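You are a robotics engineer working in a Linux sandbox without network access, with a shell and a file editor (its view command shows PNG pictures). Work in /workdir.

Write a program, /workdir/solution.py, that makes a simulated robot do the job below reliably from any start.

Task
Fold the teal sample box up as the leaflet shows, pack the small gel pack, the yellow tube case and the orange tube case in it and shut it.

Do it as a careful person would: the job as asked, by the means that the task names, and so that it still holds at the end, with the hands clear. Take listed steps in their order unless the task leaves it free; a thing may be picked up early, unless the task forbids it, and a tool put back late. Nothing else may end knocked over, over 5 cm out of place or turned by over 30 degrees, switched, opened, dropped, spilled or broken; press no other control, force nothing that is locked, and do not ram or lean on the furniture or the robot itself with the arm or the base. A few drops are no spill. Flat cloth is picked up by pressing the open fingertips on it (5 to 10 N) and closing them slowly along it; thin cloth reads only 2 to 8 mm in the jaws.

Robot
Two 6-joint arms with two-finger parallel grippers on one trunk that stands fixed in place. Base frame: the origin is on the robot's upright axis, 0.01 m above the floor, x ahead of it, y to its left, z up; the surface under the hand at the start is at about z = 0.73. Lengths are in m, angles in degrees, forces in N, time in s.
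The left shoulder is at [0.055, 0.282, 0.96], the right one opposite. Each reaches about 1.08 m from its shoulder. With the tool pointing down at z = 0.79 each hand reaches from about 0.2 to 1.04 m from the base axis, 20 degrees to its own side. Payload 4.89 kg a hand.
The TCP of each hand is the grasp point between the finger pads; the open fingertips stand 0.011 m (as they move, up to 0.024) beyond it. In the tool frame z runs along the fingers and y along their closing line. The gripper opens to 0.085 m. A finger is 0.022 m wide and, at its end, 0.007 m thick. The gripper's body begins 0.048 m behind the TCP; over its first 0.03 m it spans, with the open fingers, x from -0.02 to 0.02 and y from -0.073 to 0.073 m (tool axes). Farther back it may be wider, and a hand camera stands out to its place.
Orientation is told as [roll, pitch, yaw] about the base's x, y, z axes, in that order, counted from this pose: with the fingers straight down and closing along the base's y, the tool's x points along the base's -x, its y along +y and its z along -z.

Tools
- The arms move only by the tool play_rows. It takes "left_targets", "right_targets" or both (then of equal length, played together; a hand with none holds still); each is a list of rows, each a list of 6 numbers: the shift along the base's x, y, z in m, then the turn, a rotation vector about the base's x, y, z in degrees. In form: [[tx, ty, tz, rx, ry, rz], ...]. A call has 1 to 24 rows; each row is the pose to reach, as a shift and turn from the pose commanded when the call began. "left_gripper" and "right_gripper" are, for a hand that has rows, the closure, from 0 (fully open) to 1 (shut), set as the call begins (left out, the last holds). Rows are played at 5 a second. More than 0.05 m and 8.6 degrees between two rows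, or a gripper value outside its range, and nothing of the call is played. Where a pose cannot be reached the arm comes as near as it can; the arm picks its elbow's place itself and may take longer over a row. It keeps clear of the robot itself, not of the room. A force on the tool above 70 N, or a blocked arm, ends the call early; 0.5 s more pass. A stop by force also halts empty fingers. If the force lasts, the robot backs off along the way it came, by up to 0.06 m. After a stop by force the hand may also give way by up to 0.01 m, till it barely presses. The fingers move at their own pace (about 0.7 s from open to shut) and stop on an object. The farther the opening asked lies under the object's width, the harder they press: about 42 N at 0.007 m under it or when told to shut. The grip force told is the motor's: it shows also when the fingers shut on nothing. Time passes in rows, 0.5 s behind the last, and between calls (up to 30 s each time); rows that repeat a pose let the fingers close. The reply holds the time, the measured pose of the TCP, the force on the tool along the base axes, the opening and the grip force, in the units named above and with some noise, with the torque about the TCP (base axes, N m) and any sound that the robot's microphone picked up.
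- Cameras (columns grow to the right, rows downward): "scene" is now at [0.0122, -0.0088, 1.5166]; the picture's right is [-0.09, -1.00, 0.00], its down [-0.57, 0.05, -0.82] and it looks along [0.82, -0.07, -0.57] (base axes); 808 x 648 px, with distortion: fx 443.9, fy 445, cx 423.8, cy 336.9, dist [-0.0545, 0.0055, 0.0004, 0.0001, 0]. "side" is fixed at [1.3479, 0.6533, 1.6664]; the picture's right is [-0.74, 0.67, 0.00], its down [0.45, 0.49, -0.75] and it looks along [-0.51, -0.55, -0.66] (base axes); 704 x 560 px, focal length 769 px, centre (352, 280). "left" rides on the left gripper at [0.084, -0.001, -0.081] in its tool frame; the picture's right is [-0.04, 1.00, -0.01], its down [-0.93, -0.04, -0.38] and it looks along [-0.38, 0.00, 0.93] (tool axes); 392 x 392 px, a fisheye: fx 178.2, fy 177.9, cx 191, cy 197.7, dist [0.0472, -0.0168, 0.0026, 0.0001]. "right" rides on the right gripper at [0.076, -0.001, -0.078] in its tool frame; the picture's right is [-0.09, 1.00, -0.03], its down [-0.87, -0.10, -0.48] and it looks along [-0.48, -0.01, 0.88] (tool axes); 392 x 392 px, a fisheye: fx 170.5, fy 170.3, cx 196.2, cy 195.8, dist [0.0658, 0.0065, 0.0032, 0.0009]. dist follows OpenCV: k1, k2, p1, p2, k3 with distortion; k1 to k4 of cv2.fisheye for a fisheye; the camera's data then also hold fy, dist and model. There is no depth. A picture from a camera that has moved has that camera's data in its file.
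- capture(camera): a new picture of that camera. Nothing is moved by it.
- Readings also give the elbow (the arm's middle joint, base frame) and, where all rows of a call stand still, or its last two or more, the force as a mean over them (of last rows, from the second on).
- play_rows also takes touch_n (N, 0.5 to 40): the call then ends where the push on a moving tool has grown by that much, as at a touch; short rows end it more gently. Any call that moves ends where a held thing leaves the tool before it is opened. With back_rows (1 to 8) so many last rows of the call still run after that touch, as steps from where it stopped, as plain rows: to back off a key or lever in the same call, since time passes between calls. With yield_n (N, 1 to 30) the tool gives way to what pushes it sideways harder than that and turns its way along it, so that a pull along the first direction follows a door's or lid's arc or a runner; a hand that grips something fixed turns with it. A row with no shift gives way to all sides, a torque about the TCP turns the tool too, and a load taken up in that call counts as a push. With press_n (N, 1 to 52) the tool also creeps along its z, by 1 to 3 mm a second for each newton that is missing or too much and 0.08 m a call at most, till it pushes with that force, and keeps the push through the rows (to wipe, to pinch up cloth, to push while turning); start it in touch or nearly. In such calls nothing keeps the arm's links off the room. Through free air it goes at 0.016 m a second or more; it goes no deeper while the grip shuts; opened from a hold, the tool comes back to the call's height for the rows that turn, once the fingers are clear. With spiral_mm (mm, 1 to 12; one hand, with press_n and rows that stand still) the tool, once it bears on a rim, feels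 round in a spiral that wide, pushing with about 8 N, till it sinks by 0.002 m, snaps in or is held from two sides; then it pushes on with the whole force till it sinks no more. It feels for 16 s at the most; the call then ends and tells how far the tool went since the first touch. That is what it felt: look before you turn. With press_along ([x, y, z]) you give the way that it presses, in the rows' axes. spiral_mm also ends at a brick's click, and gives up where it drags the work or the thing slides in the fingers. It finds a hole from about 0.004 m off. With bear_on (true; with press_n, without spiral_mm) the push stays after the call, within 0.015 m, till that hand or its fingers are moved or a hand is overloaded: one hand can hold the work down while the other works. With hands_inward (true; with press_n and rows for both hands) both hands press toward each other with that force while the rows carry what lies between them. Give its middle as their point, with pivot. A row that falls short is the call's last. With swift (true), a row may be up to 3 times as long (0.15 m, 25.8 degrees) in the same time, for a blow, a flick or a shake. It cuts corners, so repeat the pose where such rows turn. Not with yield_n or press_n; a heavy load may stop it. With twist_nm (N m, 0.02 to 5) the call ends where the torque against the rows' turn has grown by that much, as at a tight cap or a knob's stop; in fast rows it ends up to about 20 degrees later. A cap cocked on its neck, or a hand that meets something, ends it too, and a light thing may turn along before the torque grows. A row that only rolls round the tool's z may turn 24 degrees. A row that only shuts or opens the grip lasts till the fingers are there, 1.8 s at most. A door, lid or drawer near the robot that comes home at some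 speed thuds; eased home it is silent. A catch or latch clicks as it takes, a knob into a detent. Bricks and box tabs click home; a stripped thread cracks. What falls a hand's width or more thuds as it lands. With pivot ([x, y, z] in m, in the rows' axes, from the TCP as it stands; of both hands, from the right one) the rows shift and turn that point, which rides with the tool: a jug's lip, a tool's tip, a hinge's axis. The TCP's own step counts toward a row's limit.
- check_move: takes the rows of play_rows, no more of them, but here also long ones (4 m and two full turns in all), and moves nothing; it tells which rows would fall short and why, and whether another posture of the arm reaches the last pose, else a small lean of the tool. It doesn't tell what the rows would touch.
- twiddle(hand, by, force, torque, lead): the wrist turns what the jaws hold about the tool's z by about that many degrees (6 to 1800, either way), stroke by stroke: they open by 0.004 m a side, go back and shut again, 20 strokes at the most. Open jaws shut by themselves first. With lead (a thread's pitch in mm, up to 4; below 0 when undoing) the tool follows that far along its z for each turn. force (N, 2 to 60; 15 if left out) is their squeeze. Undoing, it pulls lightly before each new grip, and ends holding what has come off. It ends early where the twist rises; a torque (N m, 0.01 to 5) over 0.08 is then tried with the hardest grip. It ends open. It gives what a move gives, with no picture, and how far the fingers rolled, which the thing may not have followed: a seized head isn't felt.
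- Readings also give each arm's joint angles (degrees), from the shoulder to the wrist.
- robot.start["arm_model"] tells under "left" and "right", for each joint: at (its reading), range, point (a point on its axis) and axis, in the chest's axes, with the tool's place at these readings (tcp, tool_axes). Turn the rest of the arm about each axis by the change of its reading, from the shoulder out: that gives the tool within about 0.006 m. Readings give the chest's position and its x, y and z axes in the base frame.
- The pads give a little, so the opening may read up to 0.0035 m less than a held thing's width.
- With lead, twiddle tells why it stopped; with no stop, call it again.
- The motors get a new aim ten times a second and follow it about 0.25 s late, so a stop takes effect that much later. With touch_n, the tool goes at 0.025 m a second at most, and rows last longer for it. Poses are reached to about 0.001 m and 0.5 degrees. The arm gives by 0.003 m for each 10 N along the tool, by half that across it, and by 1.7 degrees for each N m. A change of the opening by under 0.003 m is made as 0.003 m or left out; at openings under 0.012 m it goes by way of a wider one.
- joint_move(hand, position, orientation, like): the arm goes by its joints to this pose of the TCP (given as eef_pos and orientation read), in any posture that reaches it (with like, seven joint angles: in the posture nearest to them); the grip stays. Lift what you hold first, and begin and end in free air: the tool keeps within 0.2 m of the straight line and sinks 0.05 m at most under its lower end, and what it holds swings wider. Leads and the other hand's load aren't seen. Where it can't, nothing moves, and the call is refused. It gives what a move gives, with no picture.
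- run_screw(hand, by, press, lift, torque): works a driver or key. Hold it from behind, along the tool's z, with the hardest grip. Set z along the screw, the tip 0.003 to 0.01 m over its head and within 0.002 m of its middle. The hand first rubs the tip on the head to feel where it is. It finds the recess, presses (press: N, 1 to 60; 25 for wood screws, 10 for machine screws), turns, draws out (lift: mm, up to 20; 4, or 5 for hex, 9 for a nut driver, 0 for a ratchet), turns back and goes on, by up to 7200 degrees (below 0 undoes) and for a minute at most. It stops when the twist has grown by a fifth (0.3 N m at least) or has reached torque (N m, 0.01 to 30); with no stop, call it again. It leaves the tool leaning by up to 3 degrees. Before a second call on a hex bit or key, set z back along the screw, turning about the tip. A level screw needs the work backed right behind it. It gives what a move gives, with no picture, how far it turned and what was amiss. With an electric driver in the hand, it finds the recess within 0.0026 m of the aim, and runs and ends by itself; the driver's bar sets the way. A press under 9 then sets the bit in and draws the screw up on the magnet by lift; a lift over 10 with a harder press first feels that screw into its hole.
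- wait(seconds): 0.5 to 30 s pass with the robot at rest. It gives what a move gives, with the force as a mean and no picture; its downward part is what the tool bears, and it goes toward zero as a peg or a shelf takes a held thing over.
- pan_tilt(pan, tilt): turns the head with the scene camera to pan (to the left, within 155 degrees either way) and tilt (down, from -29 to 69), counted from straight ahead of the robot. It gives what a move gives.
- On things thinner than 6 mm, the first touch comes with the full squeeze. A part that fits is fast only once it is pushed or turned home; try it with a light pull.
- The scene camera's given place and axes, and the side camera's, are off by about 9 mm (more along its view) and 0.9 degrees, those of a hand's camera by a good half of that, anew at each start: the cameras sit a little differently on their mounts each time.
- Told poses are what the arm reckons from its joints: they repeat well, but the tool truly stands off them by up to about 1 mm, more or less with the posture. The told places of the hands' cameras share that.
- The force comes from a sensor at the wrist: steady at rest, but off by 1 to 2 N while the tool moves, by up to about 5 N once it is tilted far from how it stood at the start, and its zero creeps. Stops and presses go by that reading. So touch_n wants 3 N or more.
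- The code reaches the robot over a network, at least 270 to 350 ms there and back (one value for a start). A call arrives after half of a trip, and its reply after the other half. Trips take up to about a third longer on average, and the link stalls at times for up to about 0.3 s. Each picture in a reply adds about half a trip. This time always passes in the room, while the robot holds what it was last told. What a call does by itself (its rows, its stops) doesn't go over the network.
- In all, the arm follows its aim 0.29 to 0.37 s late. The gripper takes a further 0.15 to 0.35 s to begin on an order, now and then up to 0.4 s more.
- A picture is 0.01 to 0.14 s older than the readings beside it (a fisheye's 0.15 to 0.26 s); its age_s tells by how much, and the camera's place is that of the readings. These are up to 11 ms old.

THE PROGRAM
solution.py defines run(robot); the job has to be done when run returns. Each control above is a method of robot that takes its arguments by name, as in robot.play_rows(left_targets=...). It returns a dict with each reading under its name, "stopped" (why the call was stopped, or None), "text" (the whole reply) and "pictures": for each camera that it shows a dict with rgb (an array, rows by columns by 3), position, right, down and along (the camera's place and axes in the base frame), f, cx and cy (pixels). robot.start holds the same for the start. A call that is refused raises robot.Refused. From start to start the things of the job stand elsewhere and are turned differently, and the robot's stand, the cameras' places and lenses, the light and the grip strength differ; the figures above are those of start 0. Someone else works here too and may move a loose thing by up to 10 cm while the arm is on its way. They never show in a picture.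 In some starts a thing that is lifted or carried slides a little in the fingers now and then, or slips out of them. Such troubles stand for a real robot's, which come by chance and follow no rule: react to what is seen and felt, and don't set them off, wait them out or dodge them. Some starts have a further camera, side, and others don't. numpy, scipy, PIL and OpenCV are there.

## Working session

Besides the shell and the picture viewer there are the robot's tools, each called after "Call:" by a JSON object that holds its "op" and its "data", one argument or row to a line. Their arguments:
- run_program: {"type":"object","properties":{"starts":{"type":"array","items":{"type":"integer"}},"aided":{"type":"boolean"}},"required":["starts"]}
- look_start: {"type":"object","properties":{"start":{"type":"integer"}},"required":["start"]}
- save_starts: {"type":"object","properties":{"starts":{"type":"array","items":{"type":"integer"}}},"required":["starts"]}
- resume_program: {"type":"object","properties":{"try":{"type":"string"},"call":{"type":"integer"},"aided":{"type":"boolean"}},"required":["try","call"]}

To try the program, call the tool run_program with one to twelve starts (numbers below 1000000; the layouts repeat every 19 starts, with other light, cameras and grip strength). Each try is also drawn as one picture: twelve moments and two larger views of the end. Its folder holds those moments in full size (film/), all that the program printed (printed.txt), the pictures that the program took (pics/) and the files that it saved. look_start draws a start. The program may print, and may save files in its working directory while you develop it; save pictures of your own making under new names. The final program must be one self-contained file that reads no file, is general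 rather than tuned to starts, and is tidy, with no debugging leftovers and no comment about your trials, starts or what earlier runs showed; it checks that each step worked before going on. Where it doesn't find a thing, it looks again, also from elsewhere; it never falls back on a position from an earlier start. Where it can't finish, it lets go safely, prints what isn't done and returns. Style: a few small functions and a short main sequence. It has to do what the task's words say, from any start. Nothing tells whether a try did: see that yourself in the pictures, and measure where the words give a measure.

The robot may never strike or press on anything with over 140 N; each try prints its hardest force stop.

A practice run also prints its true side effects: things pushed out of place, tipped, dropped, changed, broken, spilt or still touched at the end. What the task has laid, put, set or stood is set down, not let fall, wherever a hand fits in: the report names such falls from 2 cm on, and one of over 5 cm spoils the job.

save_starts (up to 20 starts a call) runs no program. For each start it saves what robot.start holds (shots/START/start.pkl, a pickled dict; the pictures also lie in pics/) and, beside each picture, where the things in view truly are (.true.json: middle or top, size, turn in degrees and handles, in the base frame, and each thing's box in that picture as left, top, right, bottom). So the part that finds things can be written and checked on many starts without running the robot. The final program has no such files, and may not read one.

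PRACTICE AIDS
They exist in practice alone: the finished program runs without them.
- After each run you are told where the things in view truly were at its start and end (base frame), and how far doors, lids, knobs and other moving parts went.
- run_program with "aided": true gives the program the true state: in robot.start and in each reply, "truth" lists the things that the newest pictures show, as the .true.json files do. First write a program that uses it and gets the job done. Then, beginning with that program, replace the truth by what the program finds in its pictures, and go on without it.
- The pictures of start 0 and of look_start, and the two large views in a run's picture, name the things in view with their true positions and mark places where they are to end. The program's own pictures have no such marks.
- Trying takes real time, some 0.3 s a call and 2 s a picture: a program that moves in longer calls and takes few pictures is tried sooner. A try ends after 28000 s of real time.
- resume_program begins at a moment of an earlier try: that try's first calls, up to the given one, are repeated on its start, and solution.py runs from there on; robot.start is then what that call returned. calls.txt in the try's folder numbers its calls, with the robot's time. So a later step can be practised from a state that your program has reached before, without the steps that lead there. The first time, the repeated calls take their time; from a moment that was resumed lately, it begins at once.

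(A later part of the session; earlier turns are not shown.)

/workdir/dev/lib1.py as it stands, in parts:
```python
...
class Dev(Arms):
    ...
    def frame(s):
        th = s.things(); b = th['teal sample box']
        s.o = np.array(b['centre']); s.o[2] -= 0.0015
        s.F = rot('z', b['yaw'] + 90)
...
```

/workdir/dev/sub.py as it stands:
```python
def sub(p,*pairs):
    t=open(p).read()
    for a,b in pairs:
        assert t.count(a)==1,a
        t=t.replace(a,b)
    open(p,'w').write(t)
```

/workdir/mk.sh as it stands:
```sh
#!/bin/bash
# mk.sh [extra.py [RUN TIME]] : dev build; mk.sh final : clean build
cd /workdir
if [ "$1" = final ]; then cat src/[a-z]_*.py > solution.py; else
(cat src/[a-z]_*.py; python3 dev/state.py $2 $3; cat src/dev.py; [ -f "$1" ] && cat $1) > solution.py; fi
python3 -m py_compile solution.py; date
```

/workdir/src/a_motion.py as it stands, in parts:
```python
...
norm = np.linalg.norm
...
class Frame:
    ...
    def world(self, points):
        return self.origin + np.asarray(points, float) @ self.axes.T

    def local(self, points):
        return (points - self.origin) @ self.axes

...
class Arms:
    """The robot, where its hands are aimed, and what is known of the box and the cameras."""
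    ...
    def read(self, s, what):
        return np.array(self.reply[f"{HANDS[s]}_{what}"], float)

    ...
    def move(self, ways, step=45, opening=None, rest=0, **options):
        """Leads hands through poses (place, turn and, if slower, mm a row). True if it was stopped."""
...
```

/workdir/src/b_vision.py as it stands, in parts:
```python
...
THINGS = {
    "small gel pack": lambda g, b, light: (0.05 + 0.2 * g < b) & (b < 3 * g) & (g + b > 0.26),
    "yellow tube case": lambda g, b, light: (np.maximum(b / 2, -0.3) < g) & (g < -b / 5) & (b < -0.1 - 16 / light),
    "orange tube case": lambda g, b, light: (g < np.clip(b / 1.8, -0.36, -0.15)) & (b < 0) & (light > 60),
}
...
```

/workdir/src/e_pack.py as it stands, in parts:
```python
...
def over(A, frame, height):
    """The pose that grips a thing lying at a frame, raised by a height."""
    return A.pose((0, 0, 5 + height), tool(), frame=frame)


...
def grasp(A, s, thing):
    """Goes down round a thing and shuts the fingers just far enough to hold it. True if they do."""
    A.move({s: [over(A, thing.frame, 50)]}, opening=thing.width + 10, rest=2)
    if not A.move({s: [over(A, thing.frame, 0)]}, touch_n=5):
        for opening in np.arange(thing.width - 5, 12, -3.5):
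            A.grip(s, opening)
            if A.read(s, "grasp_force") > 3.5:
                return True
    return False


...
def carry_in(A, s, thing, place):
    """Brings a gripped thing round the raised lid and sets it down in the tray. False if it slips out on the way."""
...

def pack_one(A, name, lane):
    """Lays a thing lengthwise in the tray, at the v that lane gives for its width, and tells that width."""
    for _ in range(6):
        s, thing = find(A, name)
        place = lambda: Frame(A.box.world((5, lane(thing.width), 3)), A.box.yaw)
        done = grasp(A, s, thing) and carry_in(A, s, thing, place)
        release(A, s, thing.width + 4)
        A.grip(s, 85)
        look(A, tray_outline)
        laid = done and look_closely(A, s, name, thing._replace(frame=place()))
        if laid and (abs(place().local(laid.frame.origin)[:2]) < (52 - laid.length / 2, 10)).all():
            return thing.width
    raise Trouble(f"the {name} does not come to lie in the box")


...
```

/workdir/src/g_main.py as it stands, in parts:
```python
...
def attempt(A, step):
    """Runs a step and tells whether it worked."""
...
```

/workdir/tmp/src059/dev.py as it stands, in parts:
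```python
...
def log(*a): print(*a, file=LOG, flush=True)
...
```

```bash
cd /workdir && cp -r src tmp/src071 && python3 - <<'E'
import sys; sys.path.insert(0,'dev')
from sub import sub
sub('src/e_pack.py',
('''    A.move({s: [over(A, thing.frame, 50)]}, opening=thing.width + 10, rest=2)
''','''    in_tray = norm(A.box.local(thing.frame.origin)) < 85
    A.move({s: [over(A, thing.frame, 50)]}, opening=thing.width + (5 if in_tray else 10), rest=2)
'''),
('''def pack_one(A, name, lane):
''','''def lies_at(thing, place):
    """Whether both ends of a thing are within the lane round a place in the tray."""
    ends = thing.frame.world(np.outer((-0.5, 0.5), thing.length * X))
    return (abs(place.local(ends)[:, :2]) < (52, 12)).all()


def pack_one(A, name, lane):
'''),
('''        done = grasp(A, s, thing) and carry_in(A, s, thing, place)
''','''        if lies_at(thing, place()):
            return thing.width
        done = grasp(A, s, thing) and carry_in(A, s, thing, place)
'''),
('''        if laid and (abs(place().local(laid.frame.origin)[:2]) < (52 - laid.length / 2, 10)).all():
''','''        if laid and lies_at(laid, place()):
'''))
E
cat dev/margins.py | head -60
grep -c "left the tool" runs/0[5-7]*/log.txt | grep -v ":0"
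```

```text
"""margins.py PATTERN..: the signals of the checks and all retries in logged runs."""
import glob,re,sys,numpy as np
S={}; U={}
for f in sorted(g for p in sys.argv[1:] for g in glob.glob('/workdir/runs/%s/log.txt'%p)):
    L=open(f).read().splitlines(); n={}
    for i,l in enumerate(L):
        w=l.split()
        if w[0]=='felt':
            F=np.array(re.findall(r'-?[\d.]+',l),float); k=L[i-1].split()[1].split('/')[0]; n[k]=n.get(k,0)+1
            S.setdefault(k,[]).append(F[2] if k in('fold_ear','press_lid') else np.linalg.norm(F))
        if w[0]=='up': U.setdefault(w[1],[]).append(np.array(re.findall(r'\d\.\d+',l),float))
        if len(w)>1 and w[1] in('pack_one/grip','lock_front/bear'): n[w[1]]=n.get(w[1],0)+1
    usual={'fold_ear':4,'edge_lifts':7,'crease':5,'fold_back_wall':1,'press_lid':1,'pack_one/grip':3,'lock_front/bear':1}
    notes=[l.split()[1]+':'+('slip' if 'held thing left' in l else 'thud') for l in L if ('held thing left' in l and 'lock_front' not in l) or 'thud' in l]+['fitfail' for l in L if 'fit False' in l]
    print(f[14:-8],{k:v for k,v in n.items() if usual.get(k)!=v},*notes)
for k,v in S.items(): print(k,np.sort(v)[:6].round(1),'median %.1f max %.1f'%(np.median(v),max(v)))
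for k,v in U.items(): print('up',k,'max',np.max(v,0))
runs/050_start2/log.txt:3
runs/051_start19/log.txt:1
runs/051_start21/log.txt:1
runs/051_start23/log.txt:1
runs/051_start24/log.txt:1
runs/051_start30/log.txt:1
runs/051_start32/log.txt:1
runs/051_start35/log.txt:1
runs/051_start36/log.txt:1
runs/051_start37/log.txt:1
runs/052_start21/log.txt:1
runs/052_start22/log.txt:1
runs/052_start24/log.txt:1
runs/052_start26/log.txt:1
runs/052_start27/log.txt:1
runs/052_start28/log.txt:1
runs/052_start29/log.txt:1
runs/052_start31/log.txt:1
runs/052_start34/log.txt:1
runs/052_start35/log.txt:1
runs/054_start38/log.txt:1
runs/054_start39/log.txt:1
runs/054_start40/log.txt:1
runs/054_start42/log.txt:1
runs/054_start43/log.txt:2
runs/054_start44/log.txt:2
runs/054_start45/log.txt:1
runs/054_start46/log.txt:1
runs/054_start47/log.txt:1
runs/054_start48/log.txt:1
runs/056_start46/log.txt:1
runs/056_start50/log.txt:1
runs/056_start51/log.txt:1
runs/056_start52/log.txt:1
runs/056_start53/log.txt:1
runs/056_start54/log.txt:1
runs/056_start55/log.txt:1
runs/056_start56/log.txt:1
runs/057_start57/log.txt:1
runs/057_start58/log.txt:1
runs/057_start60/log.txt:1
runs/057_start61/log.txt:1
runs/057_start64/log.txt:1
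runs/057_start65/log.txt:1
runs/057_start66/log.txt:1
runs/058_start69/log.txt:1
runs/058_start70/log.txt:1
runs/058_start74/log.txt:1
runs/059_start75/log.txt:1
runs/059_start76/log.txt:1
runs/059_start79/log.txt:1
runs/059_start80/log.txt:1
runs/059_start83/log.txt:1
runs/059_start84/log.txt:1
runs/059_start85/log.txt:1
runs/059_start86/log.txt:1
runs/064_start103/log.txt:1
runs/064_start87/log.txt:1
runs/064_start88/log.txt:2
runs/064_start90/log.txt:1
runs/064_start91/log.txt:1
runs/064_start94/log.txt:2
runs/064_start95/log.txt:1
runs/064_start96/log.txt:1
runs/071_start200/log.txt:1
runs/071_start202/log.txt:2
runs/071_start203/log.txt:1
runs/071_start205/log.txt:1
runs/071_start206/log.txt:1
runs/071_start207/log.txt:1
runs/071_start209/log.txt:1
runs/071_start210/log.txt:1
```

```bash
cd /workdir && python3 - <<'E'
# how the new lane check would have judged every thing that was laid in earlier runs
import re,glob,numpy as np
out=[]
for f in sorted(glob.glob('runs/05[5-9]*/log.txt')+glob.glob('runs/06*/log.txt')+glob.glob('runs/07*/log.txt')):
    L=open(f).read().splitlines(); lane=None
    for i,l in enumerate(L):
        m=re.match(r'\s*[\d.]+ set_down [LR]\((\S+) (\S+) (\S+)\)',l)
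        if m: lane=float(m[2])
        if 'pack_one/grip' in l:
            for k in L[i+1:i+5]:
                if not k.startswith('      '): break
                m=re.match(r'\s*spot (left|right) (\w+) \((\S+) (\S+)\) y(\S+) (\d+)x',k)
                if m and lane is not None:
                    u,v,y,n=map(float,m.groups()[2:])
                    out.append((abs(u-5)+n/2*np.cos(np.radians(y)),abs(v-lane)+n/2*abs(np.sin(np.radians(y))),f,k.strip()[:50]))
print(len(out))
for j in (0,1):
    for o in sorted(out,key=lambda o:-o[j])[:6]: print('%.1f %.1f'%o[:2],*o[2:])
    print()
E
```

```text
187
46.0 2.4 runs/064_start96/log.txt spot left sma (10 56) y2 82x41.2 ERR (2.3 1.9 10.2
46.0 1.5 runs/058_start68/log.txt spot left sma (8 54) y2 86x43.3 ERR (3.5 1.5 10.4)
45.5 1.7 runs/071_start203/log.txt spot left sma (8 54) y1 85x43.8 ERR (1.9 0.5 9.9)
45.0 1.7 runs/057_start68/log.txt spot left sma (8 54) y1 84x43.7 ERR (3.5 0.1 9.4)
45.0 1.5 runs/071_start204/log.txt spot left sma (7 53) y2 86x45.3 ERR (0.5 0.5 9.7)
44.5 2.0 runs/056_start53/log.txt spot left sma (7 56) y0 85x43.3 ERR (-0.6 -2.4 9.1

42.1 10.8 runs/064_start89/log.txt spot left sma (6 58) y8 83x40.5 ERR (1.2 4.3 9.5)
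36.5 4.2 runs/071_start208/log.txt spot right ora (6 -5) y-2 71x36.3 ERR (-0.6 2.6 11
43.0 3.7 runs/059_start77/log.txt spot right yel (8 -54) y1 80x39.1 ERR (0.7 -1.2 10
34.5 3.6 runs/064_start97/log.txt spot right ora (5 -6) y-1 69x33.6 ERR (-0.5 3.3 10
39.0 3.3 runs/064_start96/log.txt spot right ora (6 -4) y2 76x38.5 ERR (-0.8 -2.1 10
36.5 3.2 runs/056_start53/log.txt spot right ora (6 -5) y-2 71x37.1 ERR (-1.4 1.8 10
```

```bash
cd /workdir && grep -n " 53[0-9]\.\| 52[89]\." runs/071_start202/calls.txt | cut -c1-120; cat dev/state.py; ls dev tmp | head -80
```

```text
263:263 528.9 s play_rows
264:264 530.6 s play_rows
265:265 533.2 s play_rows
266:266 533.5 s capture
267:267 534.0 s capture
268:268 534.5 s capture
269:269 538.5 s play_rows
270:270 538.8 s capture
import sys, glob, json
st=None
if len(sys.argv)>2:
    run=sorted(glob.glob('/workdir/runs/%s*'%sys.argv[1]))[-1]
    t=float(sys.argv[2])
    calls=[l.split() for l in open(run+'/calls.txt')]
    c=min(calls,key=lambda c:abs(float(c[1])-t))
    try:
        rows=[json.loads(l) for l in open(run+'/aims.txt')]
        r=min(rows,key=lambda r:abs(r[0]-t))
        if abs(r[0]-t)<0.2: st=r[1]
    except FileNotFoundError: pass
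    print(run,'call',c[0],'state',st is not None,file=sys.stderr)
print('STATE =',repr(st))
dev:
cam.py
closeups.py
devlog.py
dry.py
fits.py
fitstats.py
ik.py
lib0.py
lib1.py
margins.py
motion.py
offline.py
run.py
state.py
steps.py
sub.py
surveys.py
truebox.json
tucks.py
view.py

tmp:
a.png
a.py
aims.txt
col.py
col2.py
d1.txt
d2.txt
final_a.py
leaf.png
leaflets.png
log.txt
m.py
m0.png
m1.py
m10.png
mont.py
o.png
o10.txt
run1.py
s1.txt
src056
src057
src059
src071
src_048
t1.py
t10.py
t11.py
t2.py
t3.py
t4.py
t5.py
t6.py
t7.py
t8.py
t9.py
v.png
x.py
x1.py
x2.py
x3.py
x4.py
x5a.py
x5b.py
```

```bash
cd /workdir && cat src/d_fold.py src/f_shut.py
```

```text
# ---------------------------------------------------------------- folding

def aside(A, s, u=0):
    """The pose in which a hand waits, above and beside the box."""
    return A.pose((u, 160 * s, 100), stance(s))


def look_from_aside(A, s, outline):
    A.move({s: [aside(A, s)]}, rest=2)
    look(A, outline)


def too_far(A, s, u, v):
    """By how much a wrist over this place would be beyond easy reach; v counts toward the hand's own side."""
    return norm(from_shoulder(s, A.home.world((u, s * v, 0)))) - 885


def far_hand(A):
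    """The hand that best reaches behind the lid."""
    return min(HANDS, key=lambda s: too_far(A, s, 285, 150))


def hold(A, s, u, v, newtons=45):
    """Presses the card onto the table."""
    A.bear(s, A.pose((u, s * v, 3), stance(s, 24), -Z), newtons)


def fold_plane(A, s, hinge, out, lean=0):
    """Poses with the edge of the fingers that faces a crease so far out from it and so high."""
    R = stance(s, 0, -lean) if out[1] else tool(0, s * lean)
    return lambda far, z: A.pose(vec(*hinge, z - 1.5 * out[0]) + far * out, R, -out - Z)


def edge_lifts(A, s, at, length):
    """Slides the fingers against a flat panel's cut edge and takes it up, as often as the caller asks.

    Each time it yields how far off the edge was met and how hard the panel bore on the raised fingers.
    """
    edge, r, off = at(length, 0)[0], length - 7, 0
    for _ in range(8):
        check(off > -20, "a panel's edge is not where it was seen")
        A.move({s: [at(length + 8, 75), (*at(length + 8, 8), 25), (*at(length + 8, -2), 5)]})
        for _ in range(3):
            A.move({s: [at(off + r, -2)]}, step=4)
            expected, off = off, (A.measured(s)[0] - edge) @ (at(length + 1, 0)[0] - edge)
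            if off > expected - 2:
                break
        heights = [z for z in (2, 6, 12, 20, 28, 45, 60) if z < 0.8 * r] + [0.85 * r]
        A.move({s: [at(off + np.sqrt(r * r - z * z), z) for z in heights]})
        yield off + 1, norm(A.felt(s, [at(off + r, 0.7 * length), at(off + length + 5, length / 2)]))
    raise Trouble("a panel does not come up")


def crease(A, s, plane, length, end, dwell=2):
    """Raises a panel and bends it on to the angle end, from which it springs back by about half."""
    def push(angles):
        r = length - 9.5
        return [at(length * c + 1.5 * n, length * n - 9.5) if c > 0.01 else at(r * c + 1.5 * n, 1.5 + r * n - 1.5 * c)
                for c, n in map(cs, angles)]

    at = lambda far, z: plane(far + off, z)
    for off, borne in edge_lifts(A, s, plane, length):
        if borne > 2.5:
            A.move({s: [at(length + 5, length / 6)] + push((25, 40, 55, 70, *np.linspace(90, end, 6)))}, rest=dwell)
            spring = norm(A.felt(s, push(np.linspace(end, 0.55 * end, 5)) + [at(35, 35)]))
            A.move({s: [at(35, 75)]})
            if spring > 2.2:
                return


def fold_ear(A, s, way):
    """Turns a side's back ear (way 1) in square, or its front ear (-1) so that it will lean on the front wall."""
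    def push(angles):
        for angle in angles:
            c, n = cs(angle)
            off, z = 1.5 + 11 * abs(c) + 9 * abs(n), np.interp(angle, (40, 100, 130, 170), (10, 24, 24, 12))
            yield at(58 + r * c + off * n, 95 - r * n + off * c, z, np.interp(angle, (50, 90), (18, 0)))

    back = np.clip(too_far(A, s, 105 * way, 50) / 5, 0, 14)
    at = lambda u, v, z, lean=0: A.pose((way * u, s * v, z), stance(s, lean, -back))
    r, end = (34, 165) if way > 0 else (38, 125)
    for _ in range(3):
        look_from_aside(A, s, ENDS)
        A.move({s: [at(58 + r, 135, 65, 18), at(58 + r, 135, 10, 18), *push(range(-10, 91, 20))]}, step=30)
        A.move({s: list(push(np.linspace(90, end, 5)))}, step=15, rest=3)
        A.move({s: [at(25, 58, 25), at(25, 62, 70), at(66 - 6 * way, 68, 66)]}, step=35)
        top_edge = A.felt(s, [(*at(66 - 6 * way, 68, 40), 5)])[2]
        A.rise(s)
        if top_edge > 2.2:
            return
    raise Trouble("an ear does not turn in")


def fold_sides(A, s):
    """Raises both sides and turns their four ears in; hand s is left holding the box down."""
    for holder, v in ((s, 15), (-s, 42)):
        hold(A, holder, 0, v)
        A.rise(-holder)
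        look_from_aside(A, -holder, ENDS)
        crease(A, -holder, fold_plane(A, -holder, (0, -91.5 * holder), -holder * Y), 45, 158, dwell=28)
    for way in (-1, 1):
        fold_ear(A, s, way)
    hold(A, s, 40, 15)
    A.rise(-s)
    for way in (-1, 1):
        fold_ear(A, -s, way)


def front_point(wall, roll, r):
    """A point on the inner wall's outer face, r from its crease, for angles of the front wall and of its roll."""
    along = lambda angle: vec(-cs(angle)[0], cs(angle)[1])
    return (vec(-61.5, 1.5) + 45 * along(wall) + 7 * along(wall + roll / 2)
            + r * along(wall + roll) + 1.5 * along(wall + roll - 90))


def pinch_side(A, s):
    """Takes a side between the fingers, which stands it upright and holds the box."""
    at = lambda v, z: A.pose((15, s * v, z), tool(180))
    A.rise(s)
    A.move({s: [at(60, 80), at(97, 65), (*at(97, 8), 25)]}, opening=40)
    A.move({s: [at(91.5, 6)]}, step=3, opening=0, rest=4)
    check(0.001 < A.read(s, "width") < 0.007, "the side is not in the fingers")


def front_is_up(A, u):
    """True if the head camera sees the table under the front wall as far in as u."""
    return View(A, "scene").sees(teal, A.box.world([(u, v, 3) for v in range(-72, 73, 8)])).mean() < 0.42


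def lift_front(A, s):
    """Bends the front wall up far enough for the fingers to get under it."""
    look_from_aside(A, s, ENDS)
    for _ in edge_lifts(A, s, fold_plane(A, s, (-61.5, 0), -X), 95):
        if front_is_up(A, -142):
            return


def roll_front(A, s):
    """Hand s raises the front wall and rolls it over the ears, while the other hand keeps a side upright."""
    push = lambda u, z, away=-8, face=X: A.pose((u, 11 * s, z - 2), stance(s, 10, away), face - Z)
    raising = lambda *angles: [push(*front_point(a, min(15, 2 * a - 30), 44) - (0, 19)) for a in angles]
    A.move({s: [push(-165, 45), (*push(-165, 9), 20)] + raising(17, 25, 35, 45, 55, 65, 75, 85)}, rest=3)
    A.move({s: raising(70, 55, 40)})
    check(front_is_up(A, -118), "the front wall has not been raised")
    pinch_side(A, -s)
    A.move({s: raising(55, 70, 85)})
    A.move({s: [push(*front_point(90, roll, 26)) for roll in (35, 55, 75, 90)]}, step=4)
    A.move({s: [push(*p, -X) for p in ((-32.5, 48, 0), (-31, 42, 5), (-31.5, 35, 10), (-34, 28, 15))]}, step=3)


def leave_side(A, s):
    """Lets go of the side and goes round to the front, with the fingers open."""
    A.grip(s, 20)
    A.move({s: [A.pose((15, 91.5 * s, 58), tool(180, 8 * s))]})
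    A.move({s: [A.pose((0, 160 * s, 80), tool(-150 * s, 12 * s)), A.pose((-90, 160 * s, 80), stance(s)),
                A.pose((-130, 90 * s, 70), tool(-20 * s, 0, -22))]}, opening=50)


def lock_front(A, s):
    """Hand s pushes the inner wall upright against the other hand, then presses its tabs into the floor's slots."""
    inside = lambda u, z, away=22: A.pose((u, 10 * s, z), stance(s, 22, away), -X - Z)
    outside = lambda u, z: A.pose((u, 5 * s, z), tool(0, 0, -30), X)
    A.clicks = 0
    A.move({s: [inside(u, z, 8) for u, z in ((-33, 20), (-36, 11), (-37, 5), (-37, -2))]}, step=3)
    leave_side(A, -s)
    for far, newtons in ((76, 20), (84, 30), (90, 40)):
        A.move({-s: [outside(-100, 40), (*outside(-72, 20), 12), (*outside(-61, 20), 4)]})
        A.move({s: [inside(-42, 4), inside(-66, 7), inside(-far, 7)]}, step=3, rest=2)
        A.move({s: [inside(-42, 8)]}, step=8, rest=2)
        A.move({s: [inside(-38, 75)], -s: [outside(-125, 40)]})
        A.bear(s, A.pose((-54, 10 * s, 48), stance(s, 22), -Z), newtons)
        A.rise(s)
        if A.clicks >= 2:
            return A.rise(-s, 90)
        A.move({s: [inside(-25, 75), (*inside(-25, 4), 20)]})
    raise Trouble("the inner wall's tabs do not click home")


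def round_front_wall(A, s, z, tipped=0):
    """The pose with a finger on each face of the finished front wall, the tray tipped up by an angle."""
    hinge = vec(61.5, 0, 1.5)
    return A.pose(hinge + turn(Y, tipped) @ (vec(-58, 0, z) - hinge), stance(s, 22, tipped))


def take_tray(A, s, tipped=0):
    A.move({s: [round_front_wall(A, s, 80, tipped), (*round_front_wall(A, s, 19, tipped), 25)]}, opening=36)
    check(7.5 < A.grip(s, 6) < 13, "the front wall is not in the fingers")


def put_tray(A, s, nearer):
    """Slides the tray till it stands so much nearer than the flat box lay, and lets go of it."""
    A.box = A.home.moved(-nearer, 0, 0)
    A.move({s: [round_front_wall(A, s, 21)]}, step=15)
    A.grip(s, 30)
    A.rise(s)
    A.grip(s, 0)


def fold_back_wall(A, s):
    """With the lid held down, hand s tips the tray up about the back wall's crease and lets it back to rest."""
    at = lambda angle, r: A.pose((61.5 - r * cs(angle)[0], 5 * s, 1.5 + r * cs(angle)[1]), tool(0, 24 * s), X - Z)
    for r in (123.5, 122, 120.5):
        A.move({s: [at(28, 160)]}, rest=4)
        look(A, tray_outline)
        way = [(*at(15, 136), 20), (*at(16, r), 4)] + [at(angle, r) for angle in (16, 18, 22, *range(29, 102, 8))]
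        tipped = norm(A.felt(s, way)) > 3
        A.move({s: [at(angle, r + 2) for angle in range(95, 46, -8)] + [at(47, 165)]})
        if tipped:
            return A.move({s: [aside(A, s, -40)]})
    raise Trouble("the back wall does not fold")


def fold_lid(A, s):
    """Folds the back wall, the wings so far that they stay square, and the flap less, so that it will grip."""
    wing = lambda hand: crease(A, hand, fold_plane(A, hand, (172, 87 * hand), hand * Y, 15), 36, 185)
    hold(A, -s, 168, 21)
    fold_back_wall(A, s)
    wing(s)
    crease(A, s, fold_plane(A, s, (220, 21 * s), X, 28), 36, 115)
    hold(A, s, 172, 45)
    A.rise(-s)
    wing(-s)
    take_tray(A, -s, tipped=35)
    A.rise(s)
    A.move({s: [aside(A, s, 100)]})
    A.move({-s: [round_front_wall(A, -s, 21, tipped) for tipped in range(30, -1, -6)]})


def fold_box(A):
    home = A.home
    s = 1 if home.yaw > np.degrees(np.arctan2(home.origin[1], home.origin[0])) else -1  # its wrist can turn right round
    fold_sides(A, s)
    lift_front(A, -s)
    roll_front(A, -s)
    lock_front(A, -s)
    A.move({hand: [aside(A, hand, -40)] for hand in HANDS}, opening=0, rest=2)
    look(A, tray_outline)
    s = far_hand(A)
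    take_tray(A, s)
    put_tray(A, s, np.clip(max(too_far(A, s, 285, 150), too_far(A, -s, 165, 116)), 85, 125))
    fold_lid(A, s)
    put_tray(A, -s, np.clip(too_far(A, s, 205, 135), 65, 100))


# ---------------------------------------------------------------- shutting

def lid_point(lid, r, flap=0, down=0):
    """A point on the outer face, r along the lid and then down the flap, with the back wall upright."""
    along = lambda angle: vec(-cs(angle)[1], 0, cs(angle)[0])
    return vec(61.5, 0, 46.5) + r * along(lid) + down * along(lid + flap) + 1.5 * along(lid + flap - 90)


def on_lid(A, s, lid, r=45):
    """The pose that touches the lid at this angle, r from its crease."""
    away = np.interp(lid, (0, 30, 68, 90), (0, 22, 22, 0))
    return A.pose(lid_point(lid, r) + 22 * s * Y, tool(0, 25 * s, away), -X - Z)


def in_front(A, s, u, z):
    return A.pose((u, 8 * s, z), tool(0, 20 * s, -35), -X - Z)


def swing_lid(A, s):
    """Hand s brings the lid over till its wings are between the sides, while the other holds the tray down."""
    behind = lambda u, z: A.pose((u, 22 * s, z), tool(0, 25 * s, -5), -X - Z)
    A.move({s: [A.pose((120, 170 * s, 190), tool(0, 25 * s))], -s: [in_front(A, -s, -58, 110)]}, opening=0, rest=2)
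    look(A, tray_outline)
    A.bear(-s, in_front(A, -s, -58.5, 48), 22)
    A.move({s: [behind(222, 165), (*behind(222, 45), 25)]})
    A.move({s: [behind(61.5 + 160 * c, 160 * n - 30) for c, n in map(cs, (28, 36, 45, 55, 65, 75, 85, 90))]})
    A.move({s: [on_lid(A, s, lid, max(85 - lid, 45)) for lid in (10, 20, 30, 40, 48)]}, step=8, rest=2)
    check(norm(A.force(s)) < 15, "a wing has not gone inside")
    A.rise(-s, 65)
    A.move({-s: [in_front(A, -s, -110, 70)]})


def tuck_flap(A, s):
    """The other hand bends the flap in while hand s lowers the lid. True if it passes inside the front wall."""
    def on_flap(lid, flap, down):
        return A.pose(lid_point(lid, 113.5, flap, down) - 8 * s * Y, tool(0, -20 * s, -20), X - Z)

    A.move({-s: [in_front(A, -s, -110, 110)]})
    A.move({s: [on_lid(A, s, lid) for lid in (56, 65)]}, step=8)
    A.move({-s: [on_flap(61, 15, 28)] + [(*on_flap(61, flap, 28), 6) for flap in (35, 50)]})
    for press, *flap in ((66, 62, 65, 28), (67, 62, 80, 29), (68, 63, 95, 29), (69, 63, 108, 28), (69, 63, 119, 28),
                         (74, 68, 118, 28), (79, 71, 118, 27), (83, 74, 118, 23)):
        A.move({s: [on_lid(A, s, press)], -s: [on_flap(*flap)]})
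    A.move({-s: [in_front(A, -s, -110, 70)]})
    A.move({s: [on_lid(A, s, lid) for lid in (86, 90, 94)]}, step=3, rest=5)
    return norm(A.force(s)) < 8


def press_lid(A, s):
    """Presses the lid's front down level and lets go. True if it has not come up again after a while."""
    way = [on_lid(A, s, 82), on_lid(A, s, 84, 95)]
    A.move({s: way + [(*on_lid(A, s, 91, 95), 3)]}, step=15, rest=5)
    A.move({s: way[::-1]}, step=15)
    A.rise(s, 100)
    A.wait(4)
    return A.felt(s, [(*on_lid(A, s, 85), 6)])[2] < 2.3


def shut_box(A):
    s = far_hand(A)
    park(A)
    swing_lid(A, s)
    for _ in range(2):
        if tuck_flap(A, s) and press_lid(A, s):
            return
        A.move({s: [on_lid(A, s, lid) for lid in (85, 75, 65, 56, 48)]}, step=8)
    raise Trouble("the lid does not stay shut")
```

```bash
cd /workdir && cat > tmp/x6.py <<'E'
_lies = lies_at; SKIP = [1]
def lies_at(thing, place):
    ok = _lies(thing, place); log('      lies_at', ok)
    if SKIP: SKIP.pop(); return False
    return ok
def rest(A):
    first, second, third = THINGS
    right = pack_one(A, second, lambda width: width / 2 - 76)
    pack_one(A, third, lambda width: (right - 43) / 2)
def run(robot):
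    A = Arms(robot)
    for step in (rest, shut_box, let_go, lift_hands, park):
        attempt(A, step)
E
./mk.sh tmp/x6.py 071_start202 533.2
```

```text
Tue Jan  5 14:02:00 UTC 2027
```

Call:
{"op": "resume_program", "data": {
  "try": "071_start202",
  "call": 265,
  "aided": true
}}

```text
start 202: the program ran to its end; ended at 693 s after 86 calls; force stops 0; side effects: none; picture: runs/072_start202/film.png
truly, at the start (base frame, m): teal sample box middle [0.749, 0.023, 0.744], turned -99.0 degrees; small gel pack middle [0.726, 0.217, 0.752]; teal sample box inside top [0.751, 0.023, 0.745], turned -99.0 degrees; yellow tube case middle [0.674, -0.226, 0.752], turned -22.0 degrees; orange tube case middle [0.757, -0.266, 0.752], turned -101.0 degrees; teal sample box left front ear middle [0.68, 0.149, 0.744], turned to -0.0 degrees (shut 90.0, open 0.0); teal sample box inner wall middle [0.615, 0.043, 0.744], turned to 0.0 degrees (shut 90.0, open 0.0); teal sample box wall top middle [0.64, 0.039, 0.744], turned to -0.0 degrees (shut 90.0, open 0.0); teal sample box front wall middle [0.666, 0.035, 0.744], turned to -0.0 degrees (shut 90.0, open 0.0); teal sample box left side middle [0.766, 0.136, 0.744], turned to 0.0 degrees (shut 90.0, open 0.0); teal sample box right front ear middle [0.647, -0.077, 0.744], turned to -0.0 degrees (shut 90.0, open 0.0); teal sample box left back ear middle [0.849, 0.123, 0.744], turned to 0.0 degrees (shut 90.0, open 0.0); teal sample box right side middle [0.732, -0.09, 0.744], turned to 0.0 degrees (shut 90.0, open 0.0); teal sample box back wall middle [0.833, 0.01, 0.744], turned to -0.0 degrees (shut 90.0, open 0.0); teal sample box right back ear middle [0.815, -0.102, 0.744], turned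 to 0.0 degrees (shut 90.0, open 0.0); teal sample box left lid wing middle [0.929, 0.101, 0.744], turned to 0.0 degrees (shut 90.0, open 0.0)
truly, at the end (base frame, m): teal sample box middle [0.683, 0.037, 0.744], turned -99.0 degrees; small gel pack middle [0.698, 0.09, 0.755]; teal sample box inside top [0.685, 0.036, 0.745], turned -99.0 degrees; yellow tube case middle [0.68, -0.022, 0.755], turned -102.0 degrees; orange tube case middle [0.688, 0.032, 0.755], turned -99.0 degrees; teal sample box left front ear middle [0.635, 0.108, 0.766], turned to 89.6 degrees (shut 90.0, open 0.0); teal sample box left side middle [0.698, 0.127, 0.767], turned to 90.2 degrees (shut 90.0, open 0.0); teal sample box left lid wing middle [0.701, 0.12, 0.771], turned to 96.3 degrees (shut 90.0, open 0.0); teal sample box wall top middle [0.625, 0.046, 0.789], turned to 82.7 degrees (shut 90.0, open 0.0); teal sample box front wall middle [0.622, 0.047, 0.767], turned to 89.4 degrees (shut 90.0, open 0.0); teal sample box inner wall middle [0.629, 0.045, 0.768], turned to 96.3 degrees (shut 90.0, open 0.0); teal sample box lid flap middle [0.633, 0.045, 0.769], turned to 85.9 degrees (shut 90.0, open 0.0)
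truly, parts that move: teal sample box left front ear turns from 90 (shut) to 0 (open) degrees: -0 at the start, -32.2 to 127.6 on the way, 89.6 at the end; teal sample box inner wall turns from 90 (shut) to 0 (open) degrees: 0 at the start, -1 to 109.3 on the way, 96.3 at the end; teal sample box wall top turns from 90 (shut) to 0 (open) degrees: -0 at the start, -0 to 98.6 on the way, 82.7 at the end; teal sample box front wall turns from 90 (shut) to 0 (open) degrees: -0 at the start, -0 to 90.6 on the way, 89.4 at the end; teal sample box left side turns from 90 (shut) to 0 (open) degrees: 0 at the start, 0 to 147.5 on the way, 90.2 at the end; teal sample box right front ear turns from 90 (shut) to 0 (open) degrees: -0 at the start, -46.7 to 129.5 on the way, 89.6 at the end; teal sample box left back ear turns from 90 (shut) to 0 (open) degrees: 0 at the start, -32.2 to 166.8 on the way, 89.4 at the end; teal sample box right side turns from 90 (shut) to 0 (open) degrees: 0 at the start, 0 to 151.1 on the way, 90.1 at the end
```

```bash
cd /workdir; head -34 runs/072_start202/log.txt | cut -c1-170; cat runs/072_start202/printed.txt; ./mk.sh final; awk 'length>120' solution.py; wc -l solution.py; grep -n "open(\|truth\|log(" solution.py
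```

```text
536.9 park L(-257 327 218) F(-0.7 0.6 1.0) R(-138 -464 218) F(-0.6 -0.6 -0.2) box(0 -2 2) y0 t0 LS90 LFE90 FW89 WT83 IW96
      spot scene yel (18 -61) y-3 62x32.5 ERR (12.2 -0.8 13.2) y-0.4 (36 76 19)
541.7 follow R(18 -61 95) F(-0.2 -0.1 0.2) w84.9 g0  RS90 RFE90 LBE88 RBE89 BW34 RW97
      spot right yel (8 -62) y-3 76x36.8 ERR (2.4 -1.6 13.2) y-0.7 (36 76 19)
      lies_at True
544.3 grasp R(8 -62 55) F(-0.5 -0.4 -0.2) w41.7 g0  
546.2 grasp R(8 -62 40) F(-0.4 -0.5 0.9) w41.7 g0   stopped in row 1 (right hand): touch on the row's lin
548.0 release/grip R(8 -62 40) F(-0.4 -0.6 0.8) w41.7 g0  
549.5 release/rise R(8 -62 95) F(-0.8 -0.2 -0.6) w41.7 g0  
552.0 pack_one/grip R(8 -62 95) F(-0.8 -0.0 -0.4) w85.2 g0  
      fit True 26+19/47 5+16/21 26+32/58 moved (-0.2 -2.9 -0.0) ERR (-0.5 -0.8 -0.7 -0.0)
557.7 park L(-256 330 218) F(-1.0 0.7 1.1) R(-137 -461 218) F(-0.8 -0.0 -0.5) box(1 1 2) y0 t0 
      spot scene yel (19 -58) y-3 62x32.4 ERR (12.9 -0.5 13.2) y-0.0 (36 76 19)
562.5 follow R(19 -58 95) F(-0.6 -1.4 -0.5) w85.2 g0  
      spot right yel (8 -59) y-1 77x37.3 ERR (2.2 -1.8 13.2) y-2.0 (36 76 19)
564.8 follow R(9 -59 95) F(0.0 0.6 0.3) w85.2 g0  
      spot right yel (9 -59) y-2 76x37.2 ERR (2.8 -1.4 13.2) y-1.7 (36 76 19)
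      lies_at True
569.0 park L(-256 330 218) F(-0.8 0.3 1.5) R(-137 -461 218) F(0.2 -0.5 -0.1)  
      spot scene ora (118 -288) y-1 78x36.9 ERR (1.1 -1.0 10.2) y-1.5 (36 76 19)
573.5 follow R(118 -288 94) F(-0.8 -0.9 -0.1) w85.2 g0  FL59
      spot right ora (117 -288) y-2 75x38.2 ERR (-0.1 -0.9 10.2) y-0.7 (36 76 19)
      lies_at False
575.5 grasp R(117 -287 55) F(-0.1 -0.4 -0.1) w48.3 g0  
578.5 grasp R(116 -288 5) F(-0.6 -0.5 0.3) w48.3 g0  
580.9 grasp/grip R(116 -288 5) F(-0.7 -0.7 0.0) w35.7 g18  
585.1 carry_in R(4 -91 67) F(0.1 -1.0 -0.5) w32.7 g0   stopped in row 18 (right hand): the held thing left the tool; the commanded pose is now the measured one
587.3 release/grip R(4 -91 68) F(-0.5 -1.4 -0.6) w42.9 g0  
588.6 release/rise R(5 -91 95) F(-0.1 0.1 -1.0) w42.9 g0  
590.9 pack_one/grip R(5 -91 95) F(-0.3 -0.2 -1.1) w85.2 g0  
      fit True 26+19/47 4+16/21 26+31/58 moved (0.0 0.2 0.1) ERR (-0.5 -0.6 -0.7 0.1)
596.1 park L(-256 330 218) F(-0.5 0.3 1.1) R(-138 -461 217) F(-0.8 -0.5 -0.5) box(1 0 2) y-1 t0 
      spot scene ora (3 -140) y-2 78x39.1 ERR (0.7 -1.5 10.2) y0.2 (36 76 19)
600.7 follow R(3 -140 95) F(-0.9 -0.4 0.2) w85.2 g0  
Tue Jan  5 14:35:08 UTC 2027
835 solution.py
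220:        tint, self.light = np.diff(np.log(rgb)), rgb[..., 1]
```

```bash
cd /workdir && python3 - <<'E'
import sys; sys.path.insert(0,'dev')
from sub import sub
sub('src/e_pack.py',
('''    in_tray = norm(A.box.local(thing.frame.origin)) < 85
    A.move({s: [over(A, thing.frame, 50)]}, opening=thing.width + (5 if in_tray else 10), rest=2)
''','''    A.move({s: [over(A, thing.frame, 50)]}, opening=thing.width + 10, rest=2)
'''))
E
./mk.sh final; cp solution.py tmp/final_b.py; awk 'length>120' solution.py; wc -l solution.py; diff -r tmp/src071 src
```

```text
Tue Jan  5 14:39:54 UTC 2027
834 solution.py
diff -r tmp/src071/e_pack.py src/e_pack.py
111a112,117
> def lies_at(thing, place):
>     """Whether both ends of a thing are within the lane round a place in the tray."""
>     ends = thing.frame.world(np.outer((-0.5, 0.5), thing.length * X))
>     return (abs(place.local(ends)[:, :2]) < (52, 12)).all()
> 
> 
116a123,124
>         if lies_at(thing, place()):
>             return thing.width
122c130
<         if laid and (abs(place().local(laid.frame.origin)[:2]) < (52 - laid.length / 2, 10)).all():
---
>         if laid and lies_at(laid, place()):
```

Call:
{"op": "run_program", "data": {
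  "starts": [110,111,112,113,114,115,116,117,118,119]
}}

```text
start 110: the program ran to its end; ended at 667 s after 320 calls; force stops 0; side effects: none; picture: runs/073_start110/film.png
truly, at the start (base frame, m): teal sample box middle [0.592, 0.093, 0.747], turned -78.0 degrees; small gel pack middle [0.558, 0.314, 0.755]; teal sample box inside top [0.594, 0.094, 0.749], turned -78.0 degrees; yellow tube case middle [0.74, -0.157, 0.756], turned -3.0 degrees; orange tube case middle [0.627, -0.159, 0.756], turned -73.0 degrees; teal sample box left lid wing middle [0.733, 0.229, 0.747], turned to 0.0 degrees (shut 90.0, open 0.0); teal sample box left back ear middle [0.65, 0.222, 0.747], turned to 0.0 degrees (shut 90.0, open 0.0); teal lab t-shirt middle [0.778, 0.548, 0.792], its own corners (two of the hem, then the upper outer ends) [[0.811, 0.648, 0.747], [0.796, 0.616, 0.747], [0.73, 0.641, 0.776], [0.744, 0.641, 0.75]], the middle of its top edge [0.761, 0.488, 0.824], 12% lying open; teal sample box left side middle [0.568, 0.205, 0.747], turned to 0.0 degrees (shut 90.0, open 0.0); teal sample box right front ear middle [0.531, -0.036, 0.747], turned to -0.0 degrees (shut 90.0, open 0.0); teal sample box lid middle [0.752, 0.127, 0.747], turned to -0.0 degrees (shut 90.0, open 0.0); teal sample box right side middle [0.616, -0.018, 0.747], turned to 0.0 degrees (shut 90.0, open 0.0); teal sample box back wall middle [0.674, 0.111, 0.747], turned to -0.0 degrees (shut 90.0, open 0.0); teal sample box lid flap middle [0.825, 0.143, 0.747], turned to 0.0 degrees (shut 90.0, open 0.0); teal sample box left front ear middle [0.484, 0.187, 0.747], turned to -0.0 degrees (shut 90.0, open 0.0); teal sample box right back ear middle [0.697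, -0.001, 0.747], turned to 0.0 degrees (shut 90.0, open 0.0)
truly, at the end (base frame, m): teal sample box middle [0.527, 0.077, 0.747], turned -78.0 degrees; small gel pack middle [0.521, 0.132, 0.758]; teal sample box inside top [0.528, 0.078, 0.749], turned -78.0 degrees; yellow tube case middle [0.542, 0.023, 0.759], turned -78.0 degrees; orange tube case middle [0.532, 0.075, 0.759], turned -77.0 degrees; teal sample box left side middle [0.507, 0.167, 0.77], turned to 90.1 degrees (shut 90.0, open 0.0); teal sample box left lid wing middle [0.513, 0.161, 0.776], turned to 97.2 degrees (shut 90.0, open 0.0); teal sample box left back ear middle [0.57, 0.154, 0.77], turned to 89.4 degrees (shut 90.0, open 0.0); teal sample box left front ear middle [0.456, 0.126, 0.77], turned to 89.6 degrees (shut 90.0, open 0.0); teal sample box lid middle [0.533, 0.079, 0.793], turned to 92.4 degrees (shut 90.0, open 0.0); teal lab t-shirt middle [0.778, 0.548, 0.792], its own corners (two of the hem, then the upper outer ends) [[0.811, 0.648, 0.747], [0.796, 0.616, 0.747], [0.73, 0.641, 0.776], [0.744, 0.641, 0.75]], the middle of its top edge [0.761, 0.488, 0.824], 12% lying open; teal sample box wall top middle [0.469, 0.065, 0.793], turned to 85.3 degrees (shut 90.0, open 0.0); teal sample box back wall middle [0.588, 0.091, 0.77], turned to 87.2 degrees (shut 90.0, open 0.0); teal sample box lid flap middle [0.477, 0.067, 0.775], turned to 87.1 degrees (shut 90.0, open 0.0); teal sample box inner wall middle [0.473, 0.066, 0.771], turned to 93.8 degrees (shut 90.0, open 0.0); teal sample box front wall middle [0.466, 0.064, 0.77], turned to 89.4 degrees (shut 90.0, open 0.0)
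truly, parts that move: teal sample box left lid wing turns from 90 (shut) to 0 (open) degrees: 0 at the start, 0 to 172 on the way, 97.2 at the end; teal sample box left back ear turns from 90 (shut) to 0 (open) degrees: 0 at the start, -43.2 to 167.1 on the way, 89.4 at the end; teal sample box left side turns from 90 (shut) to 0 (open) degrees: 0 at the start, 0 to 150.2 on the way, 90.1 at the end; teal sample box right front ear turns from 90 (shut) to 0 (open) degrees: -0 at the start, -38.2 to 126.5 on the way, 89.6 at the end; teal sample box lid turns from 90 (shut) to 0 (open) degrees: -0 at the start, -0.2 to 92.4 on the way, 92.4 at the end; teal sample box right side turns from 90 (shut) to 0 (open) degrees: 0 at the start, 0 to 149 on the way, 90.2 at the end; teal sample box back wall turns from 90 (shut) to 0 (open) degrees: -0 at the start, -0.2 to 90.6 on the way, 87.2 at the end; teal sample box lid flap turns from 90 (shut) to 0 (open) degrees: 0 at the start, 0 to 112.7 on the way, 87.1 at the end

start 111: the program ran to its end; ended at 632 s after 322 calls; force stops 0; side effects: none; picture: runs/073_start111/film.png
truly, at the start (base frame, m): teal sample box middle [0.651, 0.208, 0.747], turned -64.0 degrees; small gel pack middle [0.617, 0.404, 0.756]; teal sample box inside top [0.652, 0.208, 0.749], turned -64.0 degrees; yellow tube case middle [0.751, -0.049, 0.757], turned -169.0 degrees; orange tube case middle [0.577, -0.072, 0.757], turned 55.0 degrees; teal sample box left front ear middle [0.523, 0.272, 0.747], turned to -0.0 degrees (shut 90.0, open 0.0); teal sample box left side middle [0.601, 0.31, 0.747], turned to 0.0 degrees (shut 90.0, open 0.0); teal sample box left back ear middle [0.676, 0.347, 0.747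], turned to 0.0 degrees (shut 90.0, open 0.0); teal sample box right front ear middle [0.623, 0.067, 0.747], turned to -0.0 degrees (shut 90.0, open 0.0); teal sample box left lid wing middle [0.754, 0.374, 0.747], turned to 0.0 degrees (shut 90.0, open 0.0); teal sample box front wall middle [0.575, 0.171, 0.747], turned to -0.0 degrees (shut 90.0, open 0.0); teal sample box wall top middle [0.552, 0.159, 0.747], turned to -0.0 degrees (shut 90.0, open 0.0); teal sample box inner wall middle [0.529, 0.148, 0.747], turned to 0.0 degrees (shut 90.0, open 0.0); teal sample box right side middle [0.701, 0.105, 0.747], turned to 0.0 degrees (shut 90.0, open 0.0); teal sample box back wall middle [0.726, 0.245, 0.747], turned to -0.0 degrees (shut 90.0, open 0.0)
truly, at the end (base frame, m): teal sample box middle [0.594, 0.175, 0.747], turned -63.0 degrees; small gel pack middle [0.574, 0.227, 0.759]; teal sample box inside top [0.596, 0.176, 0.749], turned -63.0 degrees; yellow tube case middle [0.623, 0.126, 0.76], turned 117.0 degrees; orange tube case middle [0.598, 0.172, 0.76], turned -64.0 degrees; teal sample box left lid wing middle [0.56, 0.253, 0.776], turned to 96.7 degrees (shut 90.0, open 0.0); teal sample box left side middle [0.553, 0.257, 0.77], turned to 89.7 degrees (shut 90.0, open 0.0); teal sample box left back ear middle [0.617, 0.26, 0.77], turned to 89.4 degrees (shut 90.0, open 0.0); teal sample box left front ear middle [0.514, 0.205, 0.77], turned to 89.6 degrees (shut 90.0, open 0.0); teal sample box lid middle [0.601, 0.178, 0.793], turned to 92.6 degrees (shut 90.0, open 0.0); teal sample box wall top middle [0.542, 0.149, 0.793], turned to 82.9 degrees (shut 90.0, open 0.0); teal sample box lid flap middle [0.549, 0.153, 0.775], turned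 to 86.9 degrees (shut 90.0, open 0.0); teal sample box inner wall middle [0.545, 0.151, 0.771], turned to 96.1 degrees (shut 90.0, open 0.0); teal sample box front wall middle [0.539, 0.147, 0.77], turned to 89.4 degrees (shut 90.0, open 0.0); teal sample box back wall middle [0.65, 0.203, 0.77], turned to 87.2 degrees (shut 90.0, open 0.0); teal sample box right front ear middle [0.57, 0.093, 0.77], turned to 89.6 degrees (shut 90.0, open 0.0)
truly, parts that move: teal sample box left front ear turns from 90 (shut) to 0 (open) degrees: -0 at the start, -43.4 to 128.6 on the way, 89.6 at the end; teal sample box left side turns from 90 (shut) to 0 (open) degrees: 0 at the start, 0 to 150.3 on the way, 89.7 at the end; teal sample box left back ear turns from 90 (shut) to 0 (open) degrees: 0 at the start, -43.3 to 166.8 on the way, 89.4 at the end; teal sample box right front ear turns from 90 (shut) to 0 (open) degrees: -0 at the start, -34.6 to 127.2 on the way, 89.6 at the end; teal sample box left lid wing turns from 90 (shut) to 0 (open) degrees: 0 at the start, 0 to 172 on the way, 96.7 at the end; teal sample box front wall turns from 90 (shut) to 0 (open) degrees: -0 at the start, -0 to 90.6 on the way, 89.4 at the end; teal sample box wall top turns from 90 (shut) to 0 (open) degrees: -0 at the start, -0 to 98.6 on the way, 82.9 at the end; teal sample box inner wall turns from 90 (shut) to 0 (open) degrees: 0 at the start, -1.5 to 109.3 on the way, 96.1 at the end

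start 112: the program ran to its end; ended at 592 s after 302 calls; force stops 0; side effects: none; picture: runs/073_start112/film.png
truly, at the start (base frame, m): teal sample box middle [0.707, 0.027, 0.749], turned -74.0 degrees; small gel pack middle [0.628, 0.237, 0.757]; teal sample box inside top [0.709, 0.027, 0.75], turned -74.0 degrees; yellow tube case middle [0.647, -0.21, 0.758], turned -172.0 degrees; orange tube case middle [0.801, -0.181, 0.758], turned -18.0 degrees; teal sample box left front ear middle [0.592, 0.112, 0.749], turned to -0.0 degrees (shut 90.0, open 0.0); teal sample box right front ear middle [0.656, -0.107, 0.749], turned to -0.0 degrees (shut 90.0, open 0.0); teal sample box left side middle [0.675, 0.136, 0.749], turned to 0.0 degrees (shut 90.0, open 0.0); teal sample box left back ear middle [0.756, 0.16, 0.749], turned to 0.0 degrees (shut 90.0, open 0.0); teal sample box inner wall middle [0.577, -0.011, 0.749], turned to 0.0 degrees (shut 90.0, open 0.0); teal sample box right side middle [0.739, -0.083, 0.749], turned to 0.0 degrees (shut 90.0, open 0.0); teal sample box wall top middle [0.602, -0.004, 0.749], turned to -0.0 degrees (shut 90.0, open 0.0); teal sample box front wall middle [0.626, 0.003, 0.749], turned to -0.0 degrees (shut 90.0, open 0.0); teal sample box left lid wing middle [0.838, 0.173, 0.749], turned to 0.0 degrees (shut 90.0, open 0.0); teal sample box back wall middle [0.788, 0.051, 0.749], turned to -0.0 degrees (shut 90.0, open 0.0); teal sample box right back ear middle [0.82, -0.059, 0.749], turned to 0.0 degrees (shut 90.0, open 0.0)
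truly, at the end (base frame, m): teal sample box middle [0.641, 0.007, 0.749], turned -73.0 degrees; small gel pack middle [0.631, 0.062, 0.76]; teal sample box inside top [0.643, 0.007, 0.75], turned -73.0 degrees; yellow tube case middle [0.661, -0.046, 0.761], turned 106.0 degrees; orange tube case middle [0.646, 0.006, 0.761], turned -74.0 degrees; teal sample box left side middle [0.615, 0.095, 0.772], turned to 89.8 degrees (shut 90.0, open 0.0); teal sample box left lid wing middle [0.621, 0.09, 0.778], turned to 96.5 degrees (shut 90.0, open 0.0); teal sample box right front ear middle [0.603, -0.07, 0.772], turned to 89.6 degrees (shut 90.0, open 0.0); teal lab t-shirt middle [0.835, 0.47, 0.793], its own corners (two of the hem, then the upper outer ends) [[0.871, 0.569, 0.749], [0.855, 0.537, 0.749], [0.79, 0.565, 0.778], [0.804, 0.564, 0.751]], the middle of its top edge [0.816, 0.41, 0.826], 12% lying open; teal sample box left front ear middle [0.567, 0.051, 0.772], turned to 89.6 degrees (shut 90.0, open 0.0); teal sample box right side middle [0.667, -0.081, 0.772], turned to 89.9 degrees (shut 90.0, open 0.0); teal sample box left back ear middle [0.678, 0.087, 0.772], turned to 89.4 degrees (shut 90.0, open 0.0); teal sample box right lid wing middle [0.67, -0.073, 0.778], turned to 96.6 degrees (shut 90.0, open 0.0); teal sample box wall top middle [0.585, -0.01, 0.794], turned to 84.3 degrees (shut 90.0, open 0.0)
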